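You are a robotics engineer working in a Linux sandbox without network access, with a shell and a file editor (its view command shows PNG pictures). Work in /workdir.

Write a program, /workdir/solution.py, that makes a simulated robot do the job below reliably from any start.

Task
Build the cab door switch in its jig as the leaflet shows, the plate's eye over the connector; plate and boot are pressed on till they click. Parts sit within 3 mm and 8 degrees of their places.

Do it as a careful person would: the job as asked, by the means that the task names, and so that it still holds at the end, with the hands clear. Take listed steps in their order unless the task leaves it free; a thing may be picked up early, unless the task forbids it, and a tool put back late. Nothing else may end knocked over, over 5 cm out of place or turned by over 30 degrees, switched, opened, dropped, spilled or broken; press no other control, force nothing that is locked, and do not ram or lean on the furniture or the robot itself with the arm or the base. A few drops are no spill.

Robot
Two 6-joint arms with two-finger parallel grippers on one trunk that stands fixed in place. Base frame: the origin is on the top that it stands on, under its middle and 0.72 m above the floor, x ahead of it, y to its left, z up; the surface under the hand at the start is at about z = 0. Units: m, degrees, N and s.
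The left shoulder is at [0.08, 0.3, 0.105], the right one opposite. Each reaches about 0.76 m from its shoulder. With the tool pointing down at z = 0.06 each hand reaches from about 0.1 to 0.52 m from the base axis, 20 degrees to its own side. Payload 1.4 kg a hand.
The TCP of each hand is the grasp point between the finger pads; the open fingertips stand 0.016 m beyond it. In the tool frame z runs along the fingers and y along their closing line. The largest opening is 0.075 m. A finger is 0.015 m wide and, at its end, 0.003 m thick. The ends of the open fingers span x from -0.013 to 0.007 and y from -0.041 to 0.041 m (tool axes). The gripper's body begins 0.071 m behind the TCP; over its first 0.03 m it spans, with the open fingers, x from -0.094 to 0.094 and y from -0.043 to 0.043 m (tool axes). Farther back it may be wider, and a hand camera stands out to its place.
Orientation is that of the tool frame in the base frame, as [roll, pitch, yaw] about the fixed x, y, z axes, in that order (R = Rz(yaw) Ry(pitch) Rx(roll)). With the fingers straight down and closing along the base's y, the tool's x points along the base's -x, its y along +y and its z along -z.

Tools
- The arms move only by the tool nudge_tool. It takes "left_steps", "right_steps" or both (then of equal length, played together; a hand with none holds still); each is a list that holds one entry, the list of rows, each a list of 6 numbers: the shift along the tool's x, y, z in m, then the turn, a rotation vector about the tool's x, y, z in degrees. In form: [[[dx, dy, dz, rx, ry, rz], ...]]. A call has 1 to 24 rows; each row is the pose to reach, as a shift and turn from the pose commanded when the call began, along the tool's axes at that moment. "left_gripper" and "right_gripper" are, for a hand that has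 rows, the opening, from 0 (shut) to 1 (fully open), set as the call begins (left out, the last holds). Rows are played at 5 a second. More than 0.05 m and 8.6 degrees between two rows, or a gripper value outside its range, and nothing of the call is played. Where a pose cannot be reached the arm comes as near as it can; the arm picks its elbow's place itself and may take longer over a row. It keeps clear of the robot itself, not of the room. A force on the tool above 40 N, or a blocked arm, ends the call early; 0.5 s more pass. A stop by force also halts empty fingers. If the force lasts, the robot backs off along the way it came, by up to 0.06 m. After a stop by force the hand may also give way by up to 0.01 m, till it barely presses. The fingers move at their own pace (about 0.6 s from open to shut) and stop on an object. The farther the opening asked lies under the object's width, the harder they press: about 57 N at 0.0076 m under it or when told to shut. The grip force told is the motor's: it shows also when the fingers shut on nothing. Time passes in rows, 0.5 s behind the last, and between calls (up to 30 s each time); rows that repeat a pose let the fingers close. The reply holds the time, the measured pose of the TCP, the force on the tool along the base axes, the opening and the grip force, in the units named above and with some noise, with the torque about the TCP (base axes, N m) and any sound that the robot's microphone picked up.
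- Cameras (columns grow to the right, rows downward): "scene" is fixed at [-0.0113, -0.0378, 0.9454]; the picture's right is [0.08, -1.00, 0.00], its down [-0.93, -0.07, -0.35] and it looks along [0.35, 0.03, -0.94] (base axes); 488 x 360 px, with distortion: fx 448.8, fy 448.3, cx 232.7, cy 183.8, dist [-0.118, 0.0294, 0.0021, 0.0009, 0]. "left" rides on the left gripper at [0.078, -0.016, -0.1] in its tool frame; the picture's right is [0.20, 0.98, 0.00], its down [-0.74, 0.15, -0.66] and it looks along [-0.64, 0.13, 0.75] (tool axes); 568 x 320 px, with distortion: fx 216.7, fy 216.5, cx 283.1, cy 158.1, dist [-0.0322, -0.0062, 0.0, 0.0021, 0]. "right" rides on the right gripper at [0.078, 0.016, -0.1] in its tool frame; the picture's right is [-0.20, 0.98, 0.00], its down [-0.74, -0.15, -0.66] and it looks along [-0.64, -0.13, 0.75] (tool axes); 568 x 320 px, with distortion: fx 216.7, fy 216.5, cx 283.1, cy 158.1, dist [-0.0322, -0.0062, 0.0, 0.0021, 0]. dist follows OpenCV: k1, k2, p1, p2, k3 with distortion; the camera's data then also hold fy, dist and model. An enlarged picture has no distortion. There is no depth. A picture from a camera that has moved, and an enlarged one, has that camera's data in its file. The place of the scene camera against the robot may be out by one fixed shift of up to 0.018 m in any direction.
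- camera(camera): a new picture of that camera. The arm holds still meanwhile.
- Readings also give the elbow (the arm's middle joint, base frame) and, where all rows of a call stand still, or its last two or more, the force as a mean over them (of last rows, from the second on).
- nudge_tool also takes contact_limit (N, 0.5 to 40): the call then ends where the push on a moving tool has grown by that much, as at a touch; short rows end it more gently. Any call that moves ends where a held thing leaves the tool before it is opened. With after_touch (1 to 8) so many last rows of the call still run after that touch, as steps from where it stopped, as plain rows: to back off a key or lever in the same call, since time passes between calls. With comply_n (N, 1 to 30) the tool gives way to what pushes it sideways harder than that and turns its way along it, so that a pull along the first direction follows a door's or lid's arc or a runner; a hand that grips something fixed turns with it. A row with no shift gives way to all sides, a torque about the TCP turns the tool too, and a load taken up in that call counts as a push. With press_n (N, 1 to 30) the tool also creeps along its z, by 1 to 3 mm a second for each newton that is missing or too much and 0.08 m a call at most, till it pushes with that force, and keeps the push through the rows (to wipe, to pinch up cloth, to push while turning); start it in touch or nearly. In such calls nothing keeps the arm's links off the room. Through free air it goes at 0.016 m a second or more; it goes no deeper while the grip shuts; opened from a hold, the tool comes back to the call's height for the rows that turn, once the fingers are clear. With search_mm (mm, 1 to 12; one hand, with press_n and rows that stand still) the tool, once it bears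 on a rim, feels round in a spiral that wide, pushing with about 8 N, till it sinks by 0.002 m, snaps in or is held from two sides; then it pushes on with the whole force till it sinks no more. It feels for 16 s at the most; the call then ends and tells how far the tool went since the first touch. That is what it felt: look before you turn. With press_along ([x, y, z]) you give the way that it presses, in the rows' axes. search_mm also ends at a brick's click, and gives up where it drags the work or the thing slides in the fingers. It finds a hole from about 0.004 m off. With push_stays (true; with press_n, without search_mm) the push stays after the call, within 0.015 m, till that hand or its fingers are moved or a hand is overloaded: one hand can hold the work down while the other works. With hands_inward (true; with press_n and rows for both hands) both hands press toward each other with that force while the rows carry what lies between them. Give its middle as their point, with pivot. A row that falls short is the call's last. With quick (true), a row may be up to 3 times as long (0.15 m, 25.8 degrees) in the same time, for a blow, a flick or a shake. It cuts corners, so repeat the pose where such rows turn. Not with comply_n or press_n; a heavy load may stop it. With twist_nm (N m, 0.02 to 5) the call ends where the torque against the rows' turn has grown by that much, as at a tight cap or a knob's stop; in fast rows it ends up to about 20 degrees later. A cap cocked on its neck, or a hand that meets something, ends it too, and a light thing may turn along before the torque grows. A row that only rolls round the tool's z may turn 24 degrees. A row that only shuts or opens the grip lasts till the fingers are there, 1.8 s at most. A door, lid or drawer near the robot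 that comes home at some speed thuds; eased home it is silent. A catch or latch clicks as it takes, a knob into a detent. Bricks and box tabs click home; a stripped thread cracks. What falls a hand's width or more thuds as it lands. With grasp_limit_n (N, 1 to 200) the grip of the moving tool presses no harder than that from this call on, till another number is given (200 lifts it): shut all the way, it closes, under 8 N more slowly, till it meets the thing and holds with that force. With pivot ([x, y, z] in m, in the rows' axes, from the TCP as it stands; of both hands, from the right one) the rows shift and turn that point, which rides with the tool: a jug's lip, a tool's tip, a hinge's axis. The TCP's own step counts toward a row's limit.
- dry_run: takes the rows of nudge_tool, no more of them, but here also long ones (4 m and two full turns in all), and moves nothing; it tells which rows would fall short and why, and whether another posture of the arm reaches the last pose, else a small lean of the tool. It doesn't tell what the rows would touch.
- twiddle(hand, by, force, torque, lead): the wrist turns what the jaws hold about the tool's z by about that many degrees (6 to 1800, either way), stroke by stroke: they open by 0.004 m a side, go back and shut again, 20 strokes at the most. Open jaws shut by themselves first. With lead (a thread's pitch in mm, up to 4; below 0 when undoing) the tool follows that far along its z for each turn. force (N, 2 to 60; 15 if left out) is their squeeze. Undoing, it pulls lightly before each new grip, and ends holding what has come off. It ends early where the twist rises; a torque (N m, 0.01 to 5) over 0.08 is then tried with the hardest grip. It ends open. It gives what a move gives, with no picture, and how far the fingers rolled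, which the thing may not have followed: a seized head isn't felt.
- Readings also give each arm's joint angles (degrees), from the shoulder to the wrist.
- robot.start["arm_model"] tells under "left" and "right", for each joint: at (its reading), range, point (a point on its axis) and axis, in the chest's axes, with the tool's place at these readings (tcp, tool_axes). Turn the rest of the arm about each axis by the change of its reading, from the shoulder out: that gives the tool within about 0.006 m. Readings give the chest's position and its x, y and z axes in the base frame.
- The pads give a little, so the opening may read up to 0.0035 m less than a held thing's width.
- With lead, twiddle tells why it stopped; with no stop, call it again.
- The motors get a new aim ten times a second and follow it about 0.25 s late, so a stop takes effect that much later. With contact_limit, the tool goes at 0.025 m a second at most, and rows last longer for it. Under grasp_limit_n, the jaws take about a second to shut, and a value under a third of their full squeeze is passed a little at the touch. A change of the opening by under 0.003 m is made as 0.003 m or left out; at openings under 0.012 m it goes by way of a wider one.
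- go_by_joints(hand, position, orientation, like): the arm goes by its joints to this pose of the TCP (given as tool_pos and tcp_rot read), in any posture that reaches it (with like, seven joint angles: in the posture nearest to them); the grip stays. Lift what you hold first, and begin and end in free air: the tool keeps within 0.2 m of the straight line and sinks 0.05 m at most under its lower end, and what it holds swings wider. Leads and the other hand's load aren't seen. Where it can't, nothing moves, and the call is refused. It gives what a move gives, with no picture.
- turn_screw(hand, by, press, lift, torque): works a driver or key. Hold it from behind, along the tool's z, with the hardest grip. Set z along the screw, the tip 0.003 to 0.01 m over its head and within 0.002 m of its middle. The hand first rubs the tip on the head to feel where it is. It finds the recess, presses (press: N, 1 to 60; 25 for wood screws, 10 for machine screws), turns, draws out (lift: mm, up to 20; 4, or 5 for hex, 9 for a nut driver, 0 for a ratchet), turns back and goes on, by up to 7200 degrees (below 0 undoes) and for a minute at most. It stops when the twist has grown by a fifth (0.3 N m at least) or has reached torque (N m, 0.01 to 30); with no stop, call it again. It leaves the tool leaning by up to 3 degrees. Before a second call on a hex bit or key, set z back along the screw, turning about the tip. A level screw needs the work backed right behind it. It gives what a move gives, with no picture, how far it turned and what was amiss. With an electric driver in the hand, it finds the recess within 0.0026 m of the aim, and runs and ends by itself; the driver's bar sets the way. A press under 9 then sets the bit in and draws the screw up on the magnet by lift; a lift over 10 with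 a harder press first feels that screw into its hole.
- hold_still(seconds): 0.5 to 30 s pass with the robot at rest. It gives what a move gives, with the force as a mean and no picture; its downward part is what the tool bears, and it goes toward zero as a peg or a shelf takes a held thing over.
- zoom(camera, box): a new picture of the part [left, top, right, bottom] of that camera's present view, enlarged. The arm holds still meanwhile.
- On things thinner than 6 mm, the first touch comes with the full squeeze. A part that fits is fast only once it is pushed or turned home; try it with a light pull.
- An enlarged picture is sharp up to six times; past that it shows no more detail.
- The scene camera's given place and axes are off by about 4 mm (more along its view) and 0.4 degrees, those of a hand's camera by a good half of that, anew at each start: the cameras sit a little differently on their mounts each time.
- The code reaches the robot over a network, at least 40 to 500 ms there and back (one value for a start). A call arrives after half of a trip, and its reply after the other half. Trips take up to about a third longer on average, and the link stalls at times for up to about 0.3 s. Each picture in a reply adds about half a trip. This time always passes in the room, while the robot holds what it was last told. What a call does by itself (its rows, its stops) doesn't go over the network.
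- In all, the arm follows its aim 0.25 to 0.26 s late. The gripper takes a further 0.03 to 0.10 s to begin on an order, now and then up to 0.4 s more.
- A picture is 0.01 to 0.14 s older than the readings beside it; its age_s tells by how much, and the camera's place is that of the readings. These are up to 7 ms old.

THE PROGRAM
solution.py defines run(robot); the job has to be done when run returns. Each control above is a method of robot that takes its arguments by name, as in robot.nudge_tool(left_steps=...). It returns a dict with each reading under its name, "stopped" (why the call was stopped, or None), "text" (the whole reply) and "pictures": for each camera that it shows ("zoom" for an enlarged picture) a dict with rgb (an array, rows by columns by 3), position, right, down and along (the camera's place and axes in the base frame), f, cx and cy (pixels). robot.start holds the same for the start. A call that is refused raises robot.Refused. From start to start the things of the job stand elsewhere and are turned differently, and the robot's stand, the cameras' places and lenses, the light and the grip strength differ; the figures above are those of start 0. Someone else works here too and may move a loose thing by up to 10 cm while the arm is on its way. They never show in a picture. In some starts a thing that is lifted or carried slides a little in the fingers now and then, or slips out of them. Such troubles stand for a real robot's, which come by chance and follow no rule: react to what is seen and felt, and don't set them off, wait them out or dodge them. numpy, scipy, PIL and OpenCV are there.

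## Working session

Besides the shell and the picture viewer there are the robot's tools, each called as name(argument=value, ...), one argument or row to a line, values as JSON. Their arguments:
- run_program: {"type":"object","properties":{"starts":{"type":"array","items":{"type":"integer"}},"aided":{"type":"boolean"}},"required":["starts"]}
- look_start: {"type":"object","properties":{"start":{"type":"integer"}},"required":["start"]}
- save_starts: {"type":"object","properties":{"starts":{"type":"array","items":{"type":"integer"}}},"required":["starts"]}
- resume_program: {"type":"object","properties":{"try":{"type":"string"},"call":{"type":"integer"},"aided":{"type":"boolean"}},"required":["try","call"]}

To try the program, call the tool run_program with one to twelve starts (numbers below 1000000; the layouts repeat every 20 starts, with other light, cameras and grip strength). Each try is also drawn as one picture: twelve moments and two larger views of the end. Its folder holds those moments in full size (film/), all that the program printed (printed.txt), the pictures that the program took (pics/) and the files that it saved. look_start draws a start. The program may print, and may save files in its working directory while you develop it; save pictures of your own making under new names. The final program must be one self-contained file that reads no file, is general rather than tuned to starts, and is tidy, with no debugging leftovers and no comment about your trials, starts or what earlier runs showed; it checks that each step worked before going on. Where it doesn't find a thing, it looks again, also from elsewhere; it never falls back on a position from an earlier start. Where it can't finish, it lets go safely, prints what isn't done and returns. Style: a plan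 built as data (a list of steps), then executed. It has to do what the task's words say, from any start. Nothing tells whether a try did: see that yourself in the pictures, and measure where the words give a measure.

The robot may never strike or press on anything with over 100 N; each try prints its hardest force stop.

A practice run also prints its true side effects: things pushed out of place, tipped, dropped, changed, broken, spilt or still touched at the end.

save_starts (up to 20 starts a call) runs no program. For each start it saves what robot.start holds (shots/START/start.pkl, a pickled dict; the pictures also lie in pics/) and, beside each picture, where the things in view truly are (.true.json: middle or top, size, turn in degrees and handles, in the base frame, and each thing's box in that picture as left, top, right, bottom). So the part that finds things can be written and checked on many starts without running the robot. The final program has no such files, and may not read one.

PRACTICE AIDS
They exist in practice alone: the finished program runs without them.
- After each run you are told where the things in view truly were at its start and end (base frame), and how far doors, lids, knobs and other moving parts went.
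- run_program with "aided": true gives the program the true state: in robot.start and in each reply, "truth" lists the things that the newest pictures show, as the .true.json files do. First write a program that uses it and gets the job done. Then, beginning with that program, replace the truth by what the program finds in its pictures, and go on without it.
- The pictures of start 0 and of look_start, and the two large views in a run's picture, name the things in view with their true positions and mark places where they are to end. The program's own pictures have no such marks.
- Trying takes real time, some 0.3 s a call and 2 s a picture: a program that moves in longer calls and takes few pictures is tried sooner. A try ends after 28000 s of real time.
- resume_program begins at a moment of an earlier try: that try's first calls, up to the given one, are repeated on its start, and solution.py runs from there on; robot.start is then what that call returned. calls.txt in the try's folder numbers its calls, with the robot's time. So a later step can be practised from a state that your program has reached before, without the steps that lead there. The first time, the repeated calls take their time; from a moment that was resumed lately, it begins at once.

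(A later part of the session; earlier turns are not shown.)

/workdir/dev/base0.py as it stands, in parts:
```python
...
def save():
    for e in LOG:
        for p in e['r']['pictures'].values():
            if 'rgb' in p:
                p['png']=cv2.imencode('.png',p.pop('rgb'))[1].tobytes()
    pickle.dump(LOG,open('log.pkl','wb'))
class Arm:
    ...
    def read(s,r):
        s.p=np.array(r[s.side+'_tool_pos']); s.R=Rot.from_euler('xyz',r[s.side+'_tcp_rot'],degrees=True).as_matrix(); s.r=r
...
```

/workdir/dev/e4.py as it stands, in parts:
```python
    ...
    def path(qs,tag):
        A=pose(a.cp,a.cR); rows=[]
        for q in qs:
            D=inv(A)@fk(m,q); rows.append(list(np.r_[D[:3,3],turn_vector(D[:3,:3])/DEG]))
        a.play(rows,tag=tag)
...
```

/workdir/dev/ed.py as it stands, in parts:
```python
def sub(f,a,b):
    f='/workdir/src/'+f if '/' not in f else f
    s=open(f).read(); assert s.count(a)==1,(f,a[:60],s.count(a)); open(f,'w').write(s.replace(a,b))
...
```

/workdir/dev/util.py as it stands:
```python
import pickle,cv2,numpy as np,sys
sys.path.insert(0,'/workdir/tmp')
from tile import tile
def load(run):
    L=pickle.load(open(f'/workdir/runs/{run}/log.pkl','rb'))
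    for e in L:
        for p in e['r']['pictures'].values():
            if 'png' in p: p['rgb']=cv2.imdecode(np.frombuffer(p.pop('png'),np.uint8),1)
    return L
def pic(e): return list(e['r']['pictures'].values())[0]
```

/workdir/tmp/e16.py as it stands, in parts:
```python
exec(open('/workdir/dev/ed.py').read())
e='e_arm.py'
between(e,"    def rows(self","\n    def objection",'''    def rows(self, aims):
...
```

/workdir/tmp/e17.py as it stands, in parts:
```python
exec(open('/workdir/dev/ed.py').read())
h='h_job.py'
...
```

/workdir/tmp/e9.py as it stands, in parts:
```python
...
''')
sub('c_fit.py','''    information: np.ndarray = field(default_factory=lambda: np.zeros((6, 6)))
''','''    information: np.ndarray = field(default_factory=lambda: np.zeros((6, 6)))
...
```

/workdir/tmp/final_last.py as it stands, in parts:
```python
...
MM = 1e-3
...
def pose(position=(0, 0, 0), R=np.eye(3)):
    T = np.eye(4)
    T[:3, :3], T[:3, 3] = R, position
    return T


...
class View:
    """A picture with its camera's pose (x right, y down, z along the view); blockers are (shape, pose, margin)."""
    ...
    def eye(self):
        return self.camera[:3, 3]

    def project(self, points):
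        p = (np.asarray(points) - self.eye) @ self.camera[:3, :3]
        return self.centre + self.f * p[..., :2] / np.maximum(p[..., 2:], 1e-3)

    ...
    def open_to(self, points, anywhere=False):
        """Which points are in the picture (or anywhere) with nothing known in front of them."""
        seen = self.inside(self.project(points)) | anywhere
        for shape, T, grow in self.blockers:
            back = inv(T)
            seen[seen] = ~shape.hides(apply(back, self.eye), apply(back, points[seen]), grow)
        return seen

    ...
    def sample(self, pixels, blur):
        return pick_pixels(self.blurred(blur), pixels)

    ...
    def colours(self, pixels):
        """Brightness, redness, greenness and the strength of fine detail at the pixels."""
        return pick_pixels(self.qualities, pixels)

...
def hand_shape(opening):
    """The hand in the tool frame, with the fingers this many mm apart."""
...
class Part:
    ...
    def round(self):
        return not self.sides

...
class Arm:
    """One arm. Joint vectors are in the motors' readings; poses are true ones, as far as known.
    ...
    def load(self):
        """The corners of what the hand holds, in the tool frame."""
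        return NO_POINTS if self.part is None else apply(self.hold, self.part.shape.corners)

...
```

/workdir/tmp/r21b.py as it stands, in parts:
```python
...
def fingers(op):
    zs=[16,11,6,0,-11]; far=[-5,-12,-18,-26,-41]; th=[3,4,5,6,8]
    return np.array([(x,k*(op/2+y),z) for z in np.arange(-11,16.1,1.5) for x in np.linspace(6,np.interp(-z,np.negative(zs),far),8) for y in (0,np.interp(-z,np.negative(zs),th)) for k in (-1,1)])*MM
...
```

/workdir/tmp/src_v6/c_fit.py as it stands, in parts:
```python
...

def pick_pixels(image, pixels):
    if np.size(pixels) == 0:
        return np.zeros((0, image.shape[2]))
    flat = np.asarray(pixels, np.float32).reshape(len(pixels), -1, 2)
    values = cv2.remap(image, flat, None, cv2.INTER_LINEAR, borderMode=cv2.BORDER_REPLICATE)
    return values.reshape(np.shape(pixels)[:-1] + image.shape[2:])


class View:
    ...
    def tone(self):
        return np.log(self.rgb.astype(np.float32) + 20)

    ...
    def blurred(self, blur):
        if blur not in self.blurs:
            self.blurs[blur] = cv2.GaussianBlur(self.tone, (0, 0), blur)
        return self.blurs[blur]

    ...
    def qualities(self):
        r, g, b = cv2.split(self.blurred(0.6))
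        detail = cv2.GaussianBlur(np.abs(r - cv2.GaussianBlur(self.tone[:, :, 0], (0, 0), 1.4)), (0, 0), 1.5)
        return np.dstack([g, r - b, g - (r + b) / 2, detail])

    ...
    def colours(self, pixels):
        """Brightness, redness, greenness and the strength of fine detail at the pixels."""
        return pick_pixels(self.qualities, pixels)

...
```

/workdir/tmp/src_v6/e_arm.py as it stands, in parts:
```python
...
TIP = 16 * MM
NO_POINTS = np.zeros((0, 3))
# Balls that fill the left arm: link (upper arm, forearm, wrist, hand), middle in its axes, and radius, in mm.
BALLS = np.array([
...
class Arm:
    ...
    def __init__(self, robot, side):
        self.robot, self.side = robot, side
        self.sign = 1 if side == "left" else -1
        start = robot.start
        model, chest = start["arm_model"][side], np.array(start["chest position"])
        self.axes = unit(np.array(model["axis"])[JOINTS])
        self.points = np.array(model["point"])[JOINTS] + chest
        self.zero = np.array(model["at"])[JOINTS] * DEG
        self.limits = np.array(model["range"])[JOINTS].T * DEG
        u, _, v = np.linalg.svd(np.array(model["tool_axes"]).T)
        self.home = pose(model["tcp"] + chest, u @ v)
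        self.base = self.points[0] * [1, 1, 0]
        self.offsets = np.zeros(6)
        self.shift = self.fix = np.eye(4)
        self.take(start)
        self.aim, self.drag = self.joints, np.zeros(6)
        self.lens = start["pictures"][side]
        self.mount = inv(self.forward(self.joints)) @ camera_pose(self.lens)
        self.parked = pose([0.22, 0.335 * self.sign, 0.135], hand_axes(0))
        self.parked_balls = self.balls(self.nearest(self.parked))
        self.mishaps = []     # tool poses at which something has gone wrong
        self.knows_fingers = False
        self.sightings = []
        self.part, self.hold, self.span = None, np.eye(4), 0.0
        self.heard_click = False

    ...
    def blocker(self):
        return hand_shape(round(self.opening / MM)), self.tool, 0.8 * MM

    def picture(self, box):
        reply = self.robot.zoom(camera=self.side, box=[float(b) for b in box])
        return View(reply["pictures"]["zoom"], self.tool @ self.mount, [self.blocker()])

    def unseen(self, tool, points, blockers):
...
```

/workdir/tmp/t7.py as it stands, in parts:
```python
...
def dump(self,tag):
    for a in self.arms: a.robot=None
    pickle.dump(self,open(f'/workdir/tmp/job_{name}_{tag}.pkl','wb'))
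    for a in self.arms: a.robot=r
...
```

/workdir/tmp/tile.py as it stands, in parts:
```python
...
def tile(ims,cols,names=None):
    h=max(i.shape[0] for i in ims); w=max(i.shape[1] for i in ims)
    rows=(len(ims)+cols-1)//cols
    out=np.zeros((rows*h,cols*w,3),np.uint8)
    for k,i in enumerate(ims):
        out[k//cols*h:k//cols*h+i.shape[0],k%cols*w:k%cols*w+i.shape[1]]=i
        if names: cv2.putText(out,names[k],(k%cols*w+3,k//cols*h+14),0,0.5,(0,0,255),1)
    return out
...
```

View /workdir/runs/038_start308/film.png

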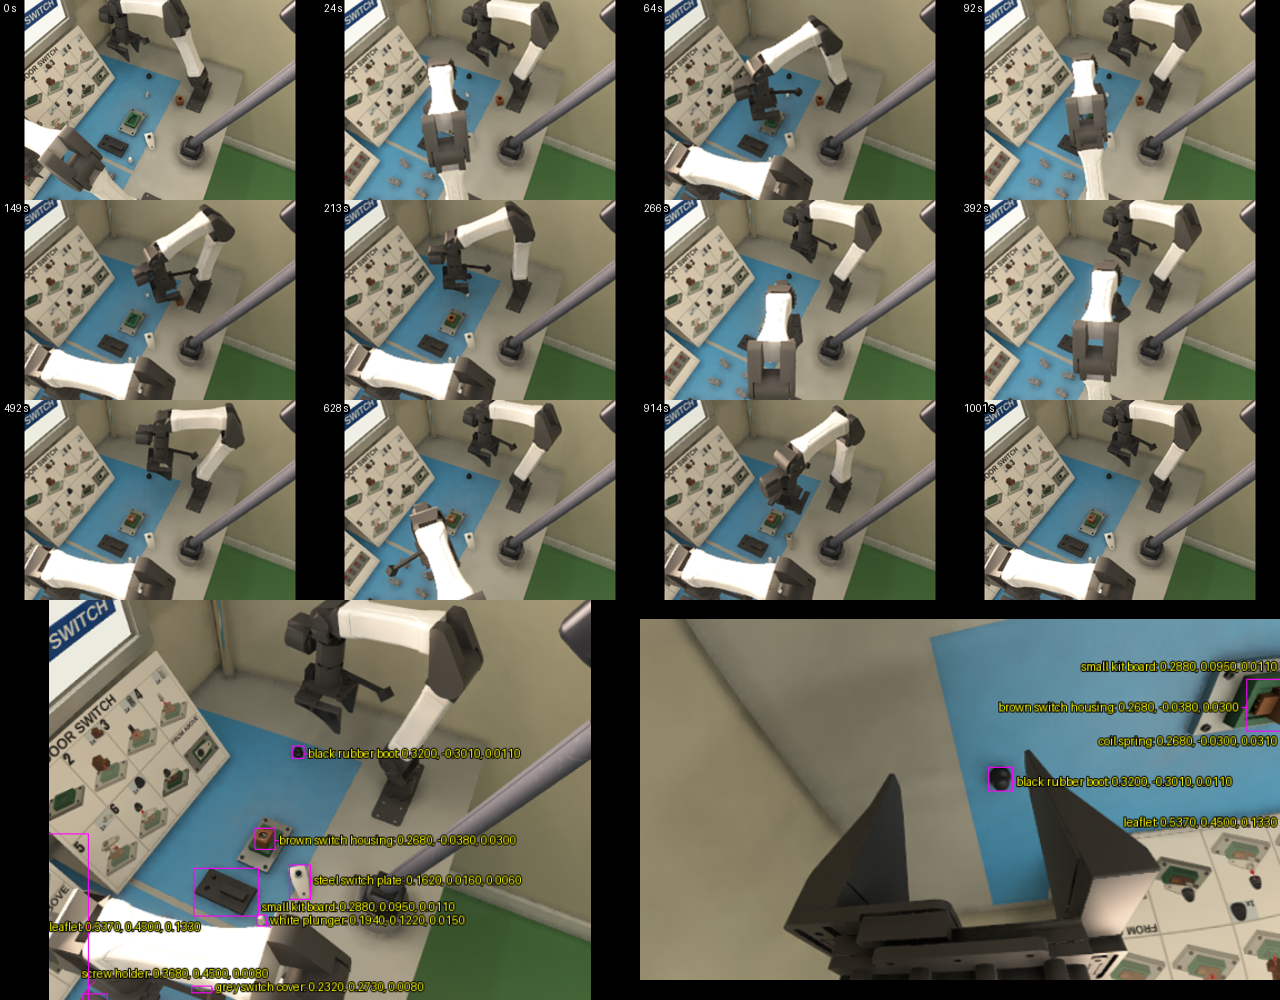

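```bash
cd /workdir; cat dev/lib.py | head -60; grep zoom runs/038_start308/calls.txt | sed -n 30,70p | tr '\n' ';'; echo; cat runs/038_start308/pics/009_zoom.json
```

```text
import glob,sys
sys.path.insert(0,'/workdir/dev')
from util import *
for f in sorted(glob.glob('/workdir/src/[a-y]_*.py')):
    exec(compile(open(f).read(),f,'exec'))
def campose(p):
    R=np.c_[p['right'],p['down'],p['along']]
    u,_,v=np.linalg.svd(R)
    return pose(p['position'],u@v)
def toolpose(r,side):
    return pose(r[side+'_tool_pos'],Rotation.from_euler('xyz',r[side+'_tcp_rot'],degrees=True).as_matrix())
def draw(view,items,sc=1,crop=None):
    im=cv2.resize(view.rgb[:,:,::-1],None,fx=sc,fy=sc,interpolation=cv2.INTER_CUBIC)
    for k,(shape,T) in enumerate(items):
        _,_,px,n=view.edges_of(shape,T)
        for p in px: cv2.circle(im,tuple(int(round(c*16)) for c in (p+0.5)*sc-0.5),10,[(0,0,255),(255,0,255),(0,255,255),(0,255,0),(255,255,0),(0,128,255)][k%6],-1,cv2.LINE_AA,4)
    return im
def straight(p):
    p=dict(p)
    if 'dist' in p:
        K=np.array([[p['f'],0,p['cx']],[0,p.get('fy',p['f']),p['cy']],[0,0,1]]); K2=K.copy(); K2[1,1]=p['f']
        p['rgb']=cv2.undistort(np.ascontiguousarray(p['rgb']),K,np.array(p['dist'],float),None,K2)
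    return p
def truth(s):
    import json
    D={}
    for f in glob.glob(f'/workdir/shots/{s}/pics/*.true.json'):
        j=json.load(open(f))
        if isinstance(j,dict): j=[v for v in j.values() if isinstance(v,list)][0] if any(isinstance(v,list) for v in j.values()) else []
        for t in j:
            if isinstance(t,dict): D.setdefault(t['name'],t)
    return D
np.set_printoptions(suppress=True,linewidth=200)
86 181.3 s zoom;94 196.1 s zoom;95 196.7 s zoom;100 207.3 s zoom;103 211.7 s zoom;107 217.3 s zoom;109 219.2 s zoom;111 221.0 s zoom;113 222.9 s zoom;121 238.7 s zoom;122 239.3 s zoom;124 242.4 s zoom;125 243.0 s zoom;127 246.1 s zoom;128 246.7 s zoom;133 255.5 s zoom;134 256.1 s zoom;139 266.7 s zoom;145 276.8 s zoom;148 283.3 s zoom;151 290.9 s zoom;152 291.5 s zoom;155 298.1 s zoom;156 298.7 s zoom;159 304.8 s zoom;160 305.4 s zoom;167 324.2 s zoom;168 324.8 s zoom;171 331.4 s zoom;172 332.0 s zoom;175 338.0 s zoom;176 338.6 s zoom;182 382.1 s zoom;183 382.6 s zoom;187 393.5 s zoom;188 394.1 s zoom;191 400.6 s zoom;192 401.2 s zoom;196 413.4 s zoom;197 413.9 s zoom;203 430.0 s zoom;
{"position": [0.2339, 0.3577, 0.2354], "right": [0.9783, 0.2068, -0.006], "down": [0.1603, -0.7392, 0.6542], "along": [0.1308, -0.641, -0.7563], "f": 492.0, "cx": 297.2, "cy": 168.0, "age_s": 0.037}
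```

```bash
cd /workdir; cat > tmp/v1.py <<'E'
exec(open('/workdir/dev/lib.py').read())
run=sys.argv[1]; ids=sys.argv[2:]
ims=[cv2.imread(f'/workdir/runs/{run}/pics/{int(i):03d}_zoom.png') for i in ids]
cv2.imwrite('/workdir/tmp/a.png',tile(ims,2,ids))
E
python3 tmp/v1.py 038_start308 139 145 148 151 155 156 2>&1 | tail -3
```

```text
    h=max(i.shape[0] for i in ims); w=max(i.shape[1] for i in ims)
          ^^^^^^^
AttributeError: 'NoneType' object has no attribute 'shape'
```

View /workdir/tmp/a.png

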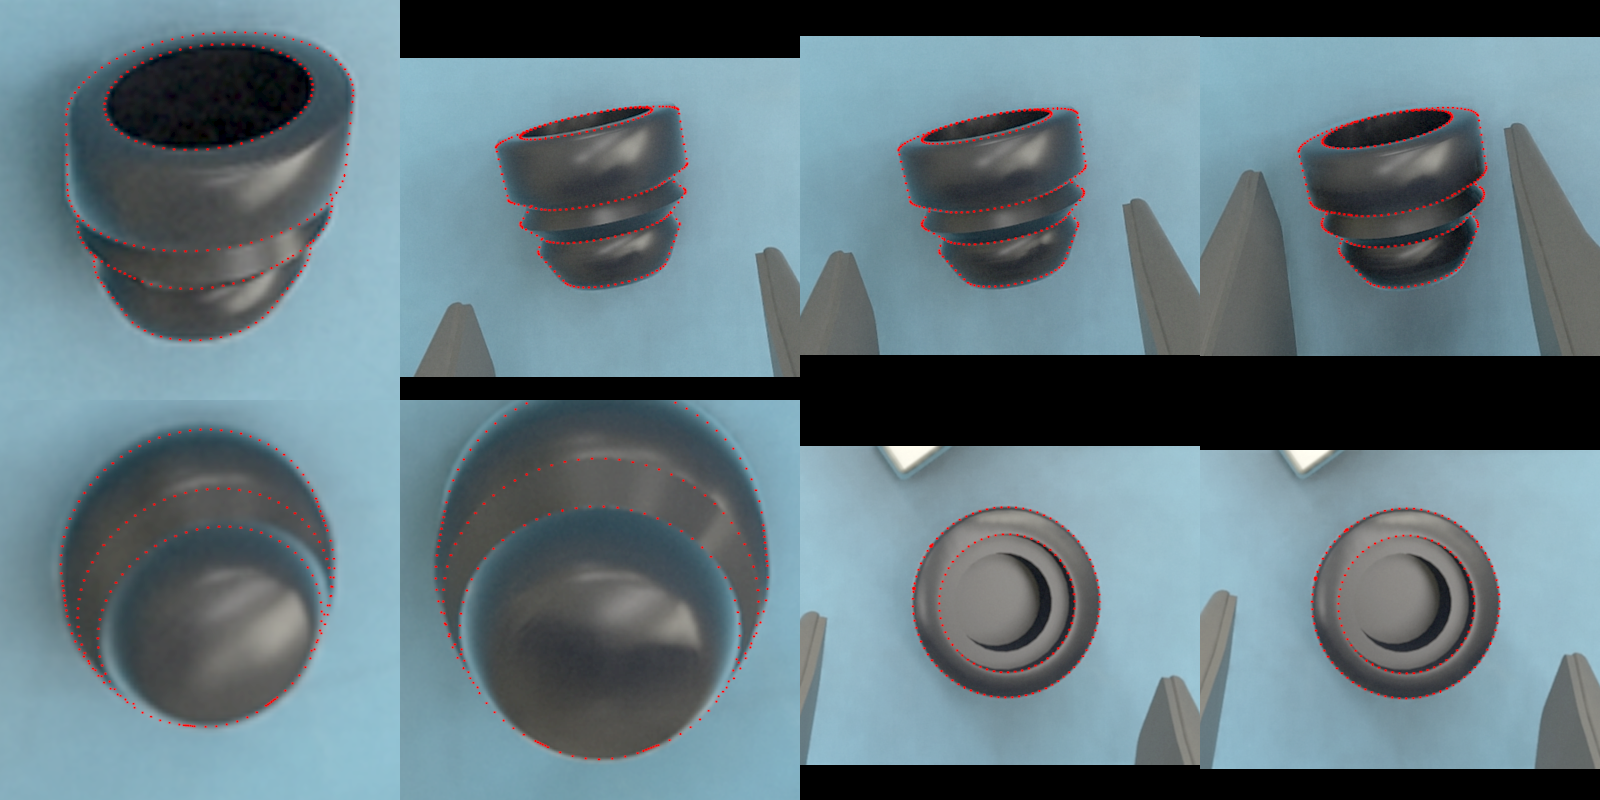

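```bash
cd /workdir; ls runs/038_start308/pics/*zoom.png | xargs -n1 basename | cut -c1-3 | tr '\n' ' '; echo; grep zoom runs/038_start308/calls.txt | cut -d' ' -f1 | tr '\n' ' '
```

```text
009 010 011 015 016 020 021 030 031 032 036 037 041 042 046 050 054 062 066 070 077 080 085 087 089 092 101 102 106 107 116 117 123 126 131 133 135 137 147 148 150 151 153 154 160 161 167 173 177 180 181 184 186 189 190 198 199 202 203 207 208 215 216 221 222 225 226 231 232 238 239 244 245 248 249 253 254 262 265 268 270 273 274 277 278 286 287 290 291 294 295 302 303 307 308 311 313 317 318 324 325 330 331 334 335 339 340 347 350 353 354 357 358 362 363 370 371 374 375 378 379 387 390 394 395 399 400 403 404 408 409 416 417 421 422 425 426 430 431 435 438 
7 8 9 12 13 16 17 24 25 26 29 30 33 34 37 40 43 49 52 55 60 63 67 69 71 73 81 82 85 86 94 95 100 103 107 109 111 113 121 122 124 125 127 128 133 134 139 145 148 151 152 155 156 159 160 167 168 171 172 175 176 182 183 187 188 191 192 196 197 203 204 208 209 212 213 217 218 224 227 230 231 234 235 238 239 246 247 250 251 254 255 261 262 266 267 270 271 275 276 282 283 287 288 291 292 296 297 303 306 309 310 313 314 317 318 325 326 329 330 333 334 341 344 347 348 352 353 356 357 361 362 368 369 373 374 377 378 382 383 386 389 
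```

```bash
cd /workdir; rm -f tmp/a.png; python3 tmp/v1.py 038_start308 167 173 177 180 184 189 2>&1 | tail -3; ls -la tmp/a.png
```

```text
-rw-r--r-- 1 agent agent 1472259 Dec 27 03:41 tmp/a.png
```

View /workdir/tmp/a.png

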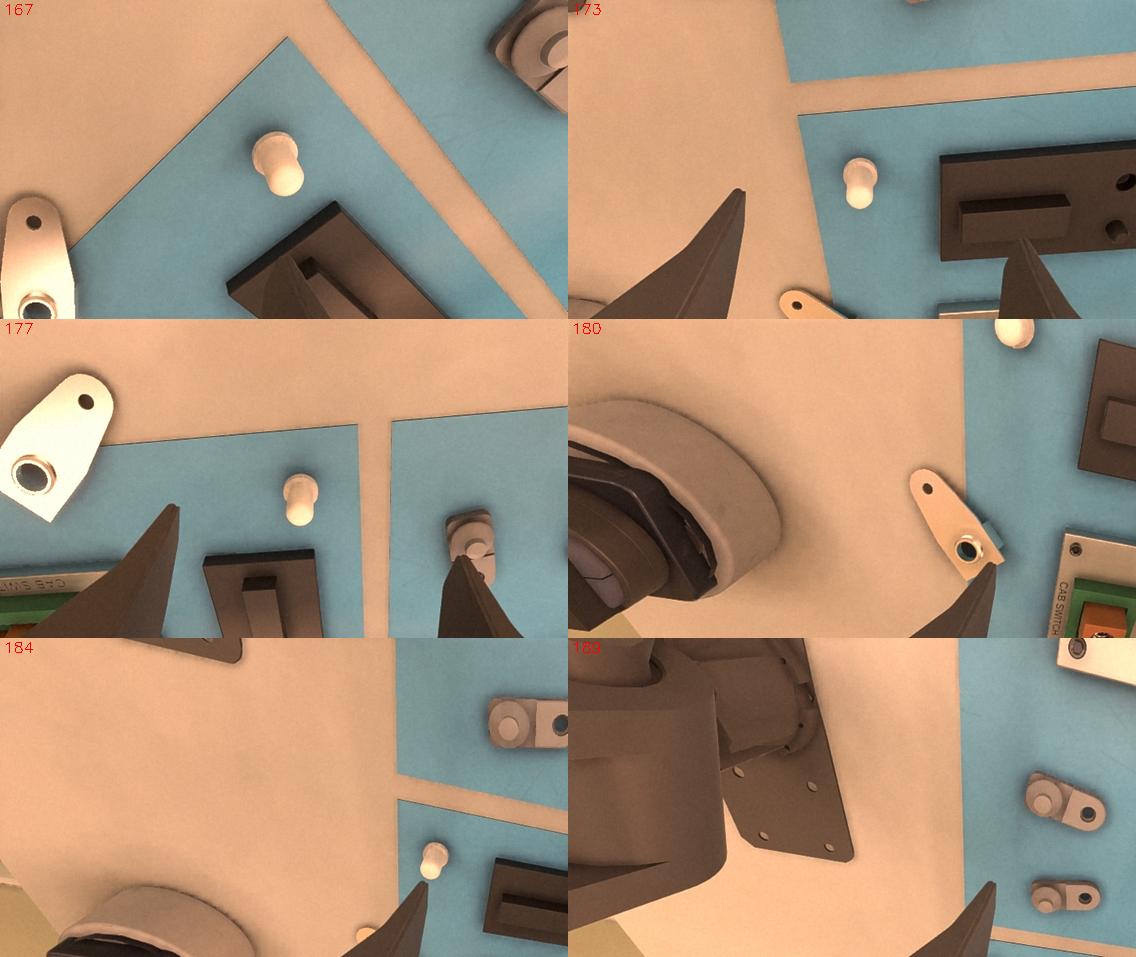

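```bash
cd /workdir; cat > tmp/c1.py <<'E'
exec(open('/workdir/dev/lib.py').read())
for n,c in (('167',(285,175)),('173',(290,190)),('177',(300,185))):
    rgb=cv2.imread(f'/workdir/runs/038_start308/pics/{n}_zoom.png')[:,:,::-1]
    v=View(dict(rgb=rgb,f=1,cx=0,cy=0),np.eye(4))
    print(n,'plunger',v.colours(np.array([c]))[0].round(2),rgb[c[1],c[0]],'bench',v.colours(np.array([[60,60]]))[0].round(2))
E
python3 tmp/c1.py 2>&1 | tail; ls shots | tr '\n' ' '; ls runs | wc -l; du -sh runs shots tmp; df -h /workdir | tail -1
```

```text
167 plunger [5.56 0.28 0.08 0.  ] [255 239 187] bench [ 5.22  0.51 -0.    0.  ]
173 plunger [5.55 0.29 0.07 0.  ] [255 237 187] bench [5.26 0.5  0.   0.  ]
177 plunger [5.42 0.45 0.03 0.  ] [255 206 155] bench [ 4.88  0.49 -0.01  0.03]
0 1 10 11 12 13 14 15 16 17 18 19 2 3 4 5 6 7 8 9 148
7.0G	runs
47M	shots
980M	tmp
/dev/vda        252G  9.4G   72G  12% /
```

save_starts(
  starts=[400,401,402,403,404,405,406,407,408,409,410,411,412,413,414,415,416,417,418,419],
)

```text
shots/400: start.pkl, pics/000_scene.true.json, pics/000_right.true.json, pics/000_left.true.json
shots/401: start.pkl, pics/000_scene.true.json, pics/000_right.true.json, pics/000_left.true.json
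shots/402: start.pkl, pics/000_scene.true.json, pics/000_right.true.json, pics/000_left.true.json
shots/403: start.pkl, pics/000_scene.true.json, pics/000_right.true.json, pics/000_left.true.json
shots/404: start.pkl, pics/000_scene.true.json, pics/000_right.true.json, pics/000_left.true.json
shots/405: start.pkl, pics/000_scene.true.json, pics/000_right.true.json, pics/000_left.true.json
shots/406: start.pkl, pics/000_scene.true.json, pics/000_right.true.json, pics/000_left.true.json
shots/407: start.pkl, pics/000_scene.true.json, pics/000_right.true.json, pics/000_left.true.json
shots/408: start.pkl, pics/000_scene.true.json, pics/000_right.true.json, pics/000_left.true.json
shots/409: start.pkl, pics/000_scene.true.json, pics/000_right.true.json, pics/000_left.true.json
shots/410: start.pkl, pics/000_scene.true.json, pics/000_right.true.json, pics/000_left.true.json
shots/411: start.pkl, pics/000_scene.true.json, pics/000_right.true.json, pics/000_left.true.json
shots/412: start.pkl, pics/000_scene.true.json, pics/000_right.true.json, pics/000_left.true.json
shots/413: start.pkl, pics/000_scene.true.json, pics/000_right.true.json, pics/000_left.true.json
shots/414: start.pkl, pics/000_scene.true.json, pics/000_right.true.json, pics/000_left.true.json
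shots/415: start.pkl, pics/000_scene.true.json, pics/000_right.true.json, pics/000_left.true.json
shots/416: start.pkl, pics/000_scene.true.json, pics/000_right.true.json, pics/000_left.true.json
shots/417: start.pkl, pics/000_scene.true.json, pics/000_right.true.json, pics/000_left.true.json
shots/418: start.pkl, pics/000_scene.true.json, pics/000_right.true.json, pics/000_left.true.json
shots/419: start.pkl, pics/000_scene.true.json, pics/000_right.true.json, pics/000_left.true.json
```

```bash
cd /workdir; cat > tmp/c2.py <<'E'
exec(open('/workdir/dev/lib.py').read())
import os
fs={}
for d in sorted(glob.glob('/workdir/runs/0[2-9]*_start*'))+sorted(glob.glob('/workdir/shots/*')):
    s=int(d.split('start')[-1].split('/')[-1])
    if os.path.exists(d+'/pics/000_left.png') and s not in fs and len(glob.glob(d+'/pics/000_left.png')): fs[s]=d
print(len(fs))
sel=[308,300,301,302,303,304,400,401,402,403,404,405]
ims=[];names=[]
for s in sel:
    for c in ('left','right'):
        ims.append(cv2.resize(cv2.imread(f'{fs[s]}/pics/000_{c}.png'),None,fx=0.6,fy=0.6,interpolation=cv2.INTER_AREA)); names.append(f'{s}{c}')
cv2.imwrite('/workdir/tmp/a.png',tile(ims,4,names))
pickle.dump(fs,open('/workdir/tmp/fs.pkl','wb'))
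E
python3 tmp/c2.py 2>&1 | tail
```

```text
117
```

View /workdir/tmp/a.png

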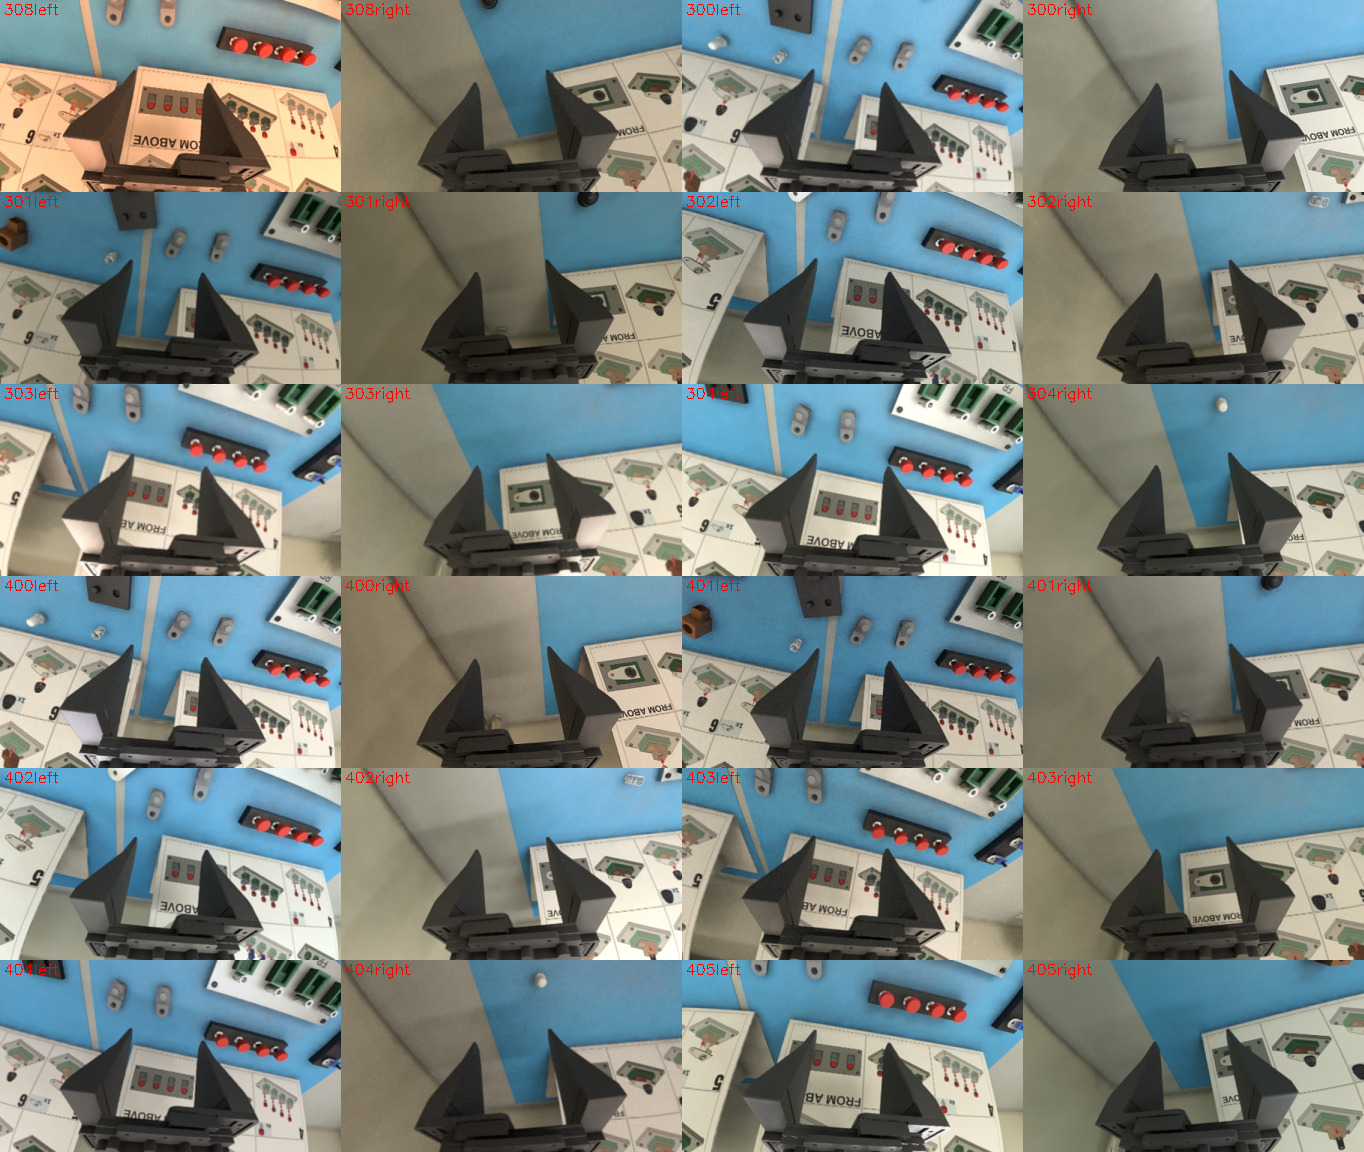

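```bash
cd /workdir; cat > tmp/c3.py <<'E'
exec(open('/workdir/dev/lib.py').read())
import json
fs=pickle.load(open('/workdir/tmp/fs.pkl','rb'))
st={c:np.array([cv2.imread(f'{d}/pics/000_{c}.png')[:,:,::-1] for d in fs.values()],np.float32) for c in ('left','right')}
rows=[]
masks={}
for c in st:
    m=(np.percentile(st[c].mean(axis=3),92,axis=0)<95); m[:130]=False
    masks[c]=m
cv2.imwrite('/workdir/tmp/a.png',np.hstack([masks[c].astype(np.uint8)*255 for c in masks]))
def q(px):
    L=np.log(px+1e-3); return np.array([np.median(L[:,1]),np.median(L[:,0]-L[:,2]),np.median(L[:,1]-(L[:,0]+L[:,2])/2)])
for k,(s,d) in enumerate(fs.items()):
    for c in st:
        im=cv2.GaussianBlur(st[c][k],(0,0),1.5)
        hand=q(im[masks[c]])
        mat=im[(np.log(im[:,:,0]+1)-np.log(im[:,:,2]+1)<hand[1]-0.4)]
        # bench in the first sweep pictures
        zs=sorted(glob.glob(d+'/pics/*_zoom.png'))
        b=m2=[np.nan]*3
        if len(zs)>14:
            ids=[0,1,2,3,4,5,6] if c=='left' else [7,8,9,10,11,12,13]
            Z_=np.concatenate([cv2.GaussianBlur(cv2.imread(zs[i])[:,:,::-1].astype(np.float32),(0,0),1.5)[::5,::5].reshape(-1,3) for i in ids[1:]])
            rb=np.log(Z_[:,0]+1)-np.log(Z_[:,2]+1)
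            bb=Z_[(rb>hand[1]-0.2)&(Z_[:,1]>np.percentile(Z_[:,1],50))&(Z_.max(axis=1)<250)]; b=q(bb) if len(bb) else b
            m2=q(Z_[rb<hand[1]-0.4])
        rows.append([s,c=='left',*hand,*q(mat),*b,*m2])
R=np.array(rows); np.save('/workdir/tmp/cast.npy',R)
names=['hand L','hand rb','hand g','mat L','mat rb','mat g','bench L','bench rb','bench g','mat2 L','mat2 rb','mat2 g']
for j,n in enumerate(names): print(n,np.nanpercentile(R[:,2+j],[0,2,16,50,84,98,100]).round(2))
ok=~np.isnan(R).any(axis=1)
for a,b in ((1,4),(1,7),(1,10),(2,5),(2,8),(2,11),(0,3),(0,6),(0,9),(7,10),(8,11),(6,9)):
    x,y=R[ok,2+a],R[ok,2+b]; p=np.polyfit(x,y,1); print(names[a],names[b],p.round(2),'sd before',y.std().round(3),'after',(y-np.polyval(p,x)).std().round(3))
print(R[R[:,0]==308].round(2))
E
python3 tmp/c3.py 2>&1 | tail -32
```

```text
hand L [3.5  3.54 3.69 3.84 3.98 4.12 4.23]
hand rb [-0.12 -0.06  0.02  0.11  0.19  0.28  0.63]
hand g [-0.01  0.01  0.02  0.04  0.05  0.07  0.08]
mat L [4.64 4.73 4.87 4.99 5.11 5.24 5.43]
mat rb [-0.87 -0.83 -0.74 -0.67 -0.59 -0.51 -0.27]
mat g [0.11 0.12 0.14 0.15 0.17 0.2  0.21]
bench L [4.89 4.91 5.01 5.12 5.24 5.33 5.37]
bench rb [-0.04  0.01  0.06  0.12  0.19  0.22  0.55]
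bench g [-0.    0.01  0.02  0.04  0.05  0.06  0.07]
mat2 L [4.69 4.77 4.87 5.   5.11 5.22 5.25]
mat2 rb [-0.83 -0.78 -0.68 -0.62 -0.55 -0.48 -0.23]
mat2 g [0.1  0.11 0.13 0.14 0.16 0.17 0.18]
hand rb mat rb [ 0.74 -0.75] sd before 0.082 after 0.048
hand rb bench rb [0.68 0.05] sd before 0.068 after 0.028
hand rb mat2 rb [ 0.75 -0.7 ] sd before 0.075 after 0.032
hand g mat g [0.59 0.13] sd before 0.018 after 0.015
hand g bench g [0.74 0.01] sd before 0.013 after 0.004
hand g mat2 g [0.52 0.12] sd before 0.015 after 0.012
hand L mat L [0.67 2.42] sd before 0.123 after 0.078
hand L bench L [0.6  2.83] sd before 0.108 after 0.066
hand L mat2 L [0.63 2.58] sd before 0.12 after 0.08
bench rb mat2 rb [ 0.93 -0.73] sd before 0.075 after 0.04
bench g mat2 g [0.83 0.11] sd before 0.015 after 0.01
bench L mat2 L [ 0.99 -0.09] sd before 0.12 after 0.055
[[308.     1.     3.97   0.63  -0.01   5.08  -0.27   0.11   5.2    0.55  -0.     5.05  -0.23   0.1 ]
 [308.     0.     3.82   0.21   0.04   4.87  -0.66   0.17   5.1    0.2    0.04   4.88  -0.54   0.14]]
```

```bash
cd /workdir; cat > tmp/c4.py <<'E'
exec(open('/workdir/dev/lib.py').read())
fs=pickle.load(open('/workdir/tmp/fs.pkl','rb'))
class R: start=pickle.load(open('/workdir/shots/400/start.pkl','rb'))
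arms={c:Arm(R,c) for c in ('left','right')}
old=np.load('/workdir/tmp/cast.npy'); rows=[]
for s,d in fs.items():
    for c,a in arms.items():
        v=View({**a.lens,'rgb':cv2.imread(f'{d}/pics/000_{c}.png')[:,:,::-1]},a.mount)
        pts=hand_shape(75).inner; pts=pts[v.open_to(pts)&(pts[:,2]>-0.06)]
        t=v.sample(v.project(pts),1.5)
        g=np.median(t[:,1]); rows.append(g+np.median(t-t[:,1:2],axis=0))
        if s==308:
            im=v.rgb[:,:,::-1].copy()
            for p in v.project(pts): cv2.circle(im,tuple(p.round().astype(int).tolist()),1,(0,255,0),-1)
            cv2.imwrite(f'/workdir/tmp/{c}.png',im); print(len(pts))
H=np.array(rows); print('nominal',np.median(H,axis=0).round(3),np.exp(np.median(H,axis=0))-20)
L,rb,g=H[:,1],H[:,0]-H[:,2],H[:,1]-(H[:,0]+H[:,2])/2
def tone(L,rb,g):
    G=np.exp(L); r=np.exp(L-g+rb/2); b=np.exp(L-g-rb/2); r,G,b=np.log(np.array([r,G,b])+20); return G,r-b,G-(r+b)/2
ok=~np.isnan(old).any(axis=1)
for nm,j in (('bench',8),('mat',11)):
    for x,y,n in zip((L,rb,g),tone(*old[:,j:j+3].T),'L rb g'.split()):
        p=np.polyfit(x[ok],y[ok],1); print(nm,n,p.round(2),'sd',y[ok].std().round(3),'fit',(y-np.polyval(p,x))[ok].std().round(3),'slope1',(y-x)[ok].std().round(3),'range',np.ptp(y[ok]).round(2),np.ptp((y-x)[ok]).round(2))
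cv2.imwrite('/workdir/tmp/a.png',np.hstack([cv2.imread(f'/workdir/tmp/{c}.png') for c in arms]))
E
python3 tmp/c4.py 2>&1 | tail -12
```

```text
265
266
nominal [4.208 4.222 4.164] [47.20912  48.136612 44.329247]
bench L [0.77 2.  ] sd 0.097 fit 0.058 slope1 0.063 range 0.43 0.41
bench rb [0.74 0.08] sd 0.06 fit 0.033 slope1 0.037 range 0.53 0.14
bench g [1.   0.01] sd 0.012 fit 0.003 slope1 0.003 range 0.06 0.02
mat L [0.83 1.64] sd 0.106 fit 0.066 slope1 0.069 range 0.49 0.38
mat rb [ 0.83 -0.57] sd 0.065 fit 0.032 slope1 0.034 range 0.51 0.2
mat g [0.78 0.1 ] sd 0.013 fit 0.009 slope1 0.009 range 0.06 0.04
```

View /workdir/tmp/a.png

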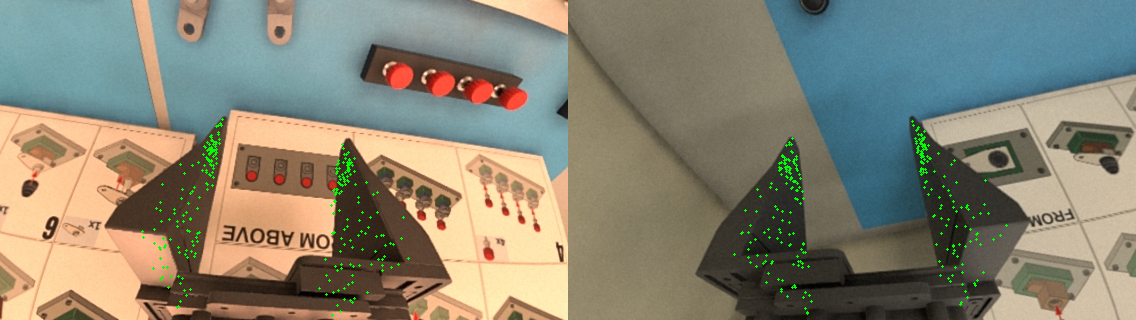

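```bash
cd /workdir; python3 - <<'E'
exec(open('/workdir/dev/ed.py').read())
sub('c_fit.py','''        r, g, b = cv2.split(self.blurred(0.6))
        detail = cv2.GaussianBlur(np.abs(r - cv2.GaussianBlur(self.tone[:, :, 0], (0, 0), 1.4)), (0, 0), 1.5)
''','''        cast = np.float32(self.picture.get("cast", 0))
        r, g, b = cv2.split(np.minimum(self.blurred(0.6) - cast, tone_of(255) - cast.max()))
        detail = cv2.GaussianBlur(np.abs(self.blurred(0.6) - self.blurred(1.4))[:, :, 0], (0, 0), 1.5)
''')
sub('c_fit.py','return np.log(self.rgb.astype(np.float32) + 20)','return tone_of(self.rgb)')
sub('c_fit.py','''def pick_pixels(image, pixels):''','''def tone_of(rgb):
    return np.log(np.asarray(rgb, np.float32) + 20)


def pick_pixels(image, pixels):''')
sub('c_fit.py','"""Brightness, redness, greenness and the strength of fine detail at the pixels."""','"""Brightness, redness, greenness and the strength of fine detail at the pixels, freed of the camera\'s cast."""')
sub('e_arm.py','''        self.parked = pose(''','''        self.cast = self.colour_cast()
        self.parked = pose(''')
sub('e_arm.py','''        return View(reply["pictures"]["zoom"], self.tool @ self.mount, [self.blocker()])
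''','''        return View({**reply["pictures"]["zoom"], "cast": self.cast}, self.tool @ self.mount, [self.blocker()])

    def colour_cast(self):
        """What the camera and the light add to every tone, judged by the grey of the fingers."""
        view, points = View(self.lens, self.mount), hand_shape(round(self.opening / MM)).inner
        tones = view.sample(view.project(points[view.open_to(points) & (points[:, 2] > -0.06)]), 1.5)
        return 0.85 * (np.median(tones[:, 1]) + np.median(tones - tones[:, 1:2], axis=0) - tone_of(FINGER_GREY))
''')
sub('e_arm.py','''NO_POINTS = np.zeros((0, 3))
''','''FINGER_GREY = (47, 48, 44)
NO_POINTS = np.zeros((0, 3))
''')
E
cat > tmp/c5.py <<'E'
exec(open('/workdir/dev/lib.py').read())
import os
rows=[]
for d in sorted(glob.glob('/workdir/shots/*')):
    s=int(d.split('/')[-1])
    class R: start=pickle.load(open(d+'/start.pkl','rb'))
    for c in ('left','right'):
        a=Arm(R,c); v=View({**a.lens,'cast':a.cast},a.mount)
        g=v.rgb[:,:,1].astype(np.float32)
        q=v.qualities; mat=cv2.erode((q[:,:,1]<-0.35).astype(np.uint8),np.ones((9,9)))>0
        noise=np.median(q[:,:,3][mat]) if mat.any() else np.nan
        gr=lambda s:np.hypot(*np.gradient(cv2.GaussianBlur(g,(0,0),s)))
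        g1,g2=gr(0.6),gr(2.0); e=(g2>np.percentile(g2,98.5))
        sharp=np.median(cv2.dilate(g1,np.ones((3,3)))[e]/g2[e])
        rows.append([s,c=='left',a.cast[1],a.cast[0]-a.cast[2],a.cast[1]-(a.cast[0]+a.cast[2])/2,noise*100,sharp,(v.rgb.max(axis=2)>=253).mean(),*np.median(q[mat][:,:3],axis=0)])
R=np.array(rows); np.save('/workdir/tmp/cams.npy',R); print(len(R))
for j,n in enumerate('L rb g noise sharp sat matL matrb matg'.split()):
    x=R[:,2+j]; o=np.argsort(np.nan_to_num(x,nan=np.nanmedian(x))); f=lambda i:f"{int(R[i,0])}{'RL'[int(R[i,1])]}:{x[i]:.2f}"
    print(n,np.nanpercentile(x,[2,16,50,84,98]).round(2),'low',*map(f,o[:4]),'high',*map(f,o[::-1][:4]))
E
python3 tmp/c5.py 2>&1 | tail -12
```

```text
80
L [-0.15 -0.07 -0.    0.09  0.16] low 18R:-0.20 14R:-0.16 6R:-0.14 413R:-0.13 high 10L:0.24 17L:0.17 1L:0.16 416L:0.16
rb [-0.11 -0.05  0.    0.04  0.11] low 415L:-0.12 8R:-0.12 411L:-0.10 411R:-0.09 high 409R:0.12 13R:0.11 409L:0.11 7R:0.10
g [-0.03 -0.02 -0.01 -0.    0.01] low 415R:-0.03 416L:-0.03 9L:-0.03 404L:-0.03 high 407L:0.01 16R:0.01 409L:0.01 6R:0.01
noise [0.27 0.32 0.42 0.71 0.97] low 17L:0.26 0R:0.27 416R:0.27 3R:0.27 high 18R:1.03 401L:0.97 11R:0.96 6R:0.95
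sharp [1.98 2.14 2.28 2.5  2.68] low 415L:1.91 407R:1.97 406L:1.99 18L:1.99 high 418R:2.77 400R:2.70 414R:2.66 16R:2.64
sat [0.   0.   0.   0.04 0.21] low 0L:0.00 1R:0.00 11R:0.00 10R:0.00 high 17L:0.30 1L:0.25 10L:0.18 14L:0.11
matL [5.01 5.05 5.13 5.19 5.31] low 12R:4.98 405R:5.00 416L:5.01 408L:5.01 high 17L:5.35 17R:5.34 0R:5.28 418R:5.27
matrb [-0.66 -0.62 -0.58 -0.54 -0.47] low 9R:-0.71 408L:-0.66 9L:-0.66 416L:-0.64 high 17L:-0.44 13L:-0.45 1L:-0.47 17R:-0.51
matg [0.11 0.13 0.14 0.15 0.16] low 414R:0.10 17R:0.10 2R:0.11 15R:0.11 high 409R:0.16 17L:0.16 9R:0.16 405R:0.16
```

save_starts(
  starts=[420,421,422,423,424,425,426,427,428,429,430,431,432,433,434,435,436,437,438,439],
)

```text
shots/420: start.pkl, pics/000_scene.true.json, pics/000_right.true.json, pics/000_left.true.json
shots/421: start.pkl, pics/000_scene.true.json, pics/000_right.true.json, pics/000_left.true.json
shots/422: start.pkl, pics/000_scene.true.json, pics/000_right.true.json, pics/000_left.true.json
shots/423: start.pkl, pics/000_scene.true.json, pics/000_right.true.json, pics/000_left.true.json
shots/424: start.pkl, pics/000_scene.true.json, pics/000_right.true.json, pics/000_left.true.json
shots/425: start.pkl, pics/000_scene.true.json, pics/000_right.true.json, pics/000_left.true.json
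shots/426: start.pkl, pics/000_scene.true.json, pics/000_right.true.json, pics/000_left.true.json
shots/427: start.pkl, pics/000_scene.true.json, pics/000_right.true.json, pics/000_left.true.json
shots/428: start.pkl, pics/000_scene.true.json, pics/000_right.true.json, pics/000_left.true.json
shots/429: start.pkl, pics/000_scene.true.json, pics/000_right.true.json, pics/000_left.true.json
shots/430: start.pkl, pics/000_scene.true.json, pics/000_right.true.json, pics/000_left.true.json
shots/431: start.pkl, pics/000_scene.true.json, pics/000_right.true.json, pics/000_left.true.json
shots/432: start.pkl, pics/000_scene.true.json, pics/000_right.true.json, pics/000_left.true.json
shots/433: start.pkl, pics/000_scene.true.json, pics/000_right.true.json, pics/000_left.true.json
shots/434: start.pkl, pics/000_scene.true.json, pics/000_right.true.json, pics/000_left.true.json
shots/435: start.pkl, pics/000_scene.true.json, pics/000_right.true.json, pics/000_left.true.json
shots/436: start.pkl, pics/000_scene.true.json, pics/000_right.true.json, pics/000_left.true.json
shots/437: start.pkl, pics/000_scene.true.json, pics/000_right.true.json, pics/000_left.true.json
shots/438: start.pkl, pics/000_scene.true.json, pics/000_right.true.json, pics/000_left.true.json
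shots/439: start.pkl, pics/000_scene.true.json, pics/000_right.true.json, pics/000_left.true.json
```

save_starts(
  starts=[440,441,442,443,444,445,446,447,448,449,450,451,452,453,454,455,456,457,458,459],
)

```text
shots/440: start.pkl, pics/000_scene.true.json, pics/000_right.true.json, pics/000_left.true.json
shots/441: start.pkl, pics/000_scene.true.json, pics/000_right.true.json, pics/000_left.true.json
shots/442: start.pkl, pics/000_scene.true.json, pics/000_right.true.json, pics/000_left.true.json
shots/443: start.pkl, pics/000_scene.true.json, pics/000_right.true.json, pics/000_left.true.json
shots/444: start.pkl, pics/000_scene.true.json, pics/000_right.true.json, pics/000_left.true.json
shots/445: start.pkl, pics/000_scene.true.json, pics/000_right.true.json, pics/000_left.true.json
shots/446: start.pkl, pics/000_scene.true.json, pics/000_right.true.json, pics/000_left.true.json
shots/447: start.pkl, pics/000_scene.true.json, pics/000_right.true.json, pics/000_left.true.json
shots/448: start.pkl, pics/000_scene.true.json, pics/000_right.true.json, pics/000_left.true.json
shots/449: start.pkl, pics/000_scene.true.json, pics/000_right.true.json, pics/000_left.true.json
shots/450: start.pkl, pics/000_scene.true.json, pics/000_right.true.json, pics/000_left.true.json
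shots/451: start.pkl, pics/000_scene.true.json, pics/000_right.true.json, pics/000_left.true.json
shots/452: start.pkl, pics/000_scene.true.json, pics/000_right.true.json, pics/000_left.true.json
shots/453: start.pkl, pics/000_scene.true.json, pics/000_right.true.json, pics/000_left.true.json
shots/454: start.pkl, pics/000_scene.true.json, pics/000_right.true.json, pics/000_left.true.json
shots/455: start.pkl, pics/000_scene.true.json, pics/000_right.true.json, pics/000_left.true.json
shots/456: start.pkl, pics/000_scene.true.json, pics/000_right.true.json, pics/000_left.true.json
shots/457: start.pkl, pics/000_scene.true.json, pics/000_right.true.json, pics/000_left.true.json
shots/458: start.pkl, pics/000_scene.true.json, pics/000_right.true.json, pics/000_left.true.json
shots/459: start.pkl, pics/000_scene.true.json, pics/000_right.true.json, pics/000_left.true.json
```

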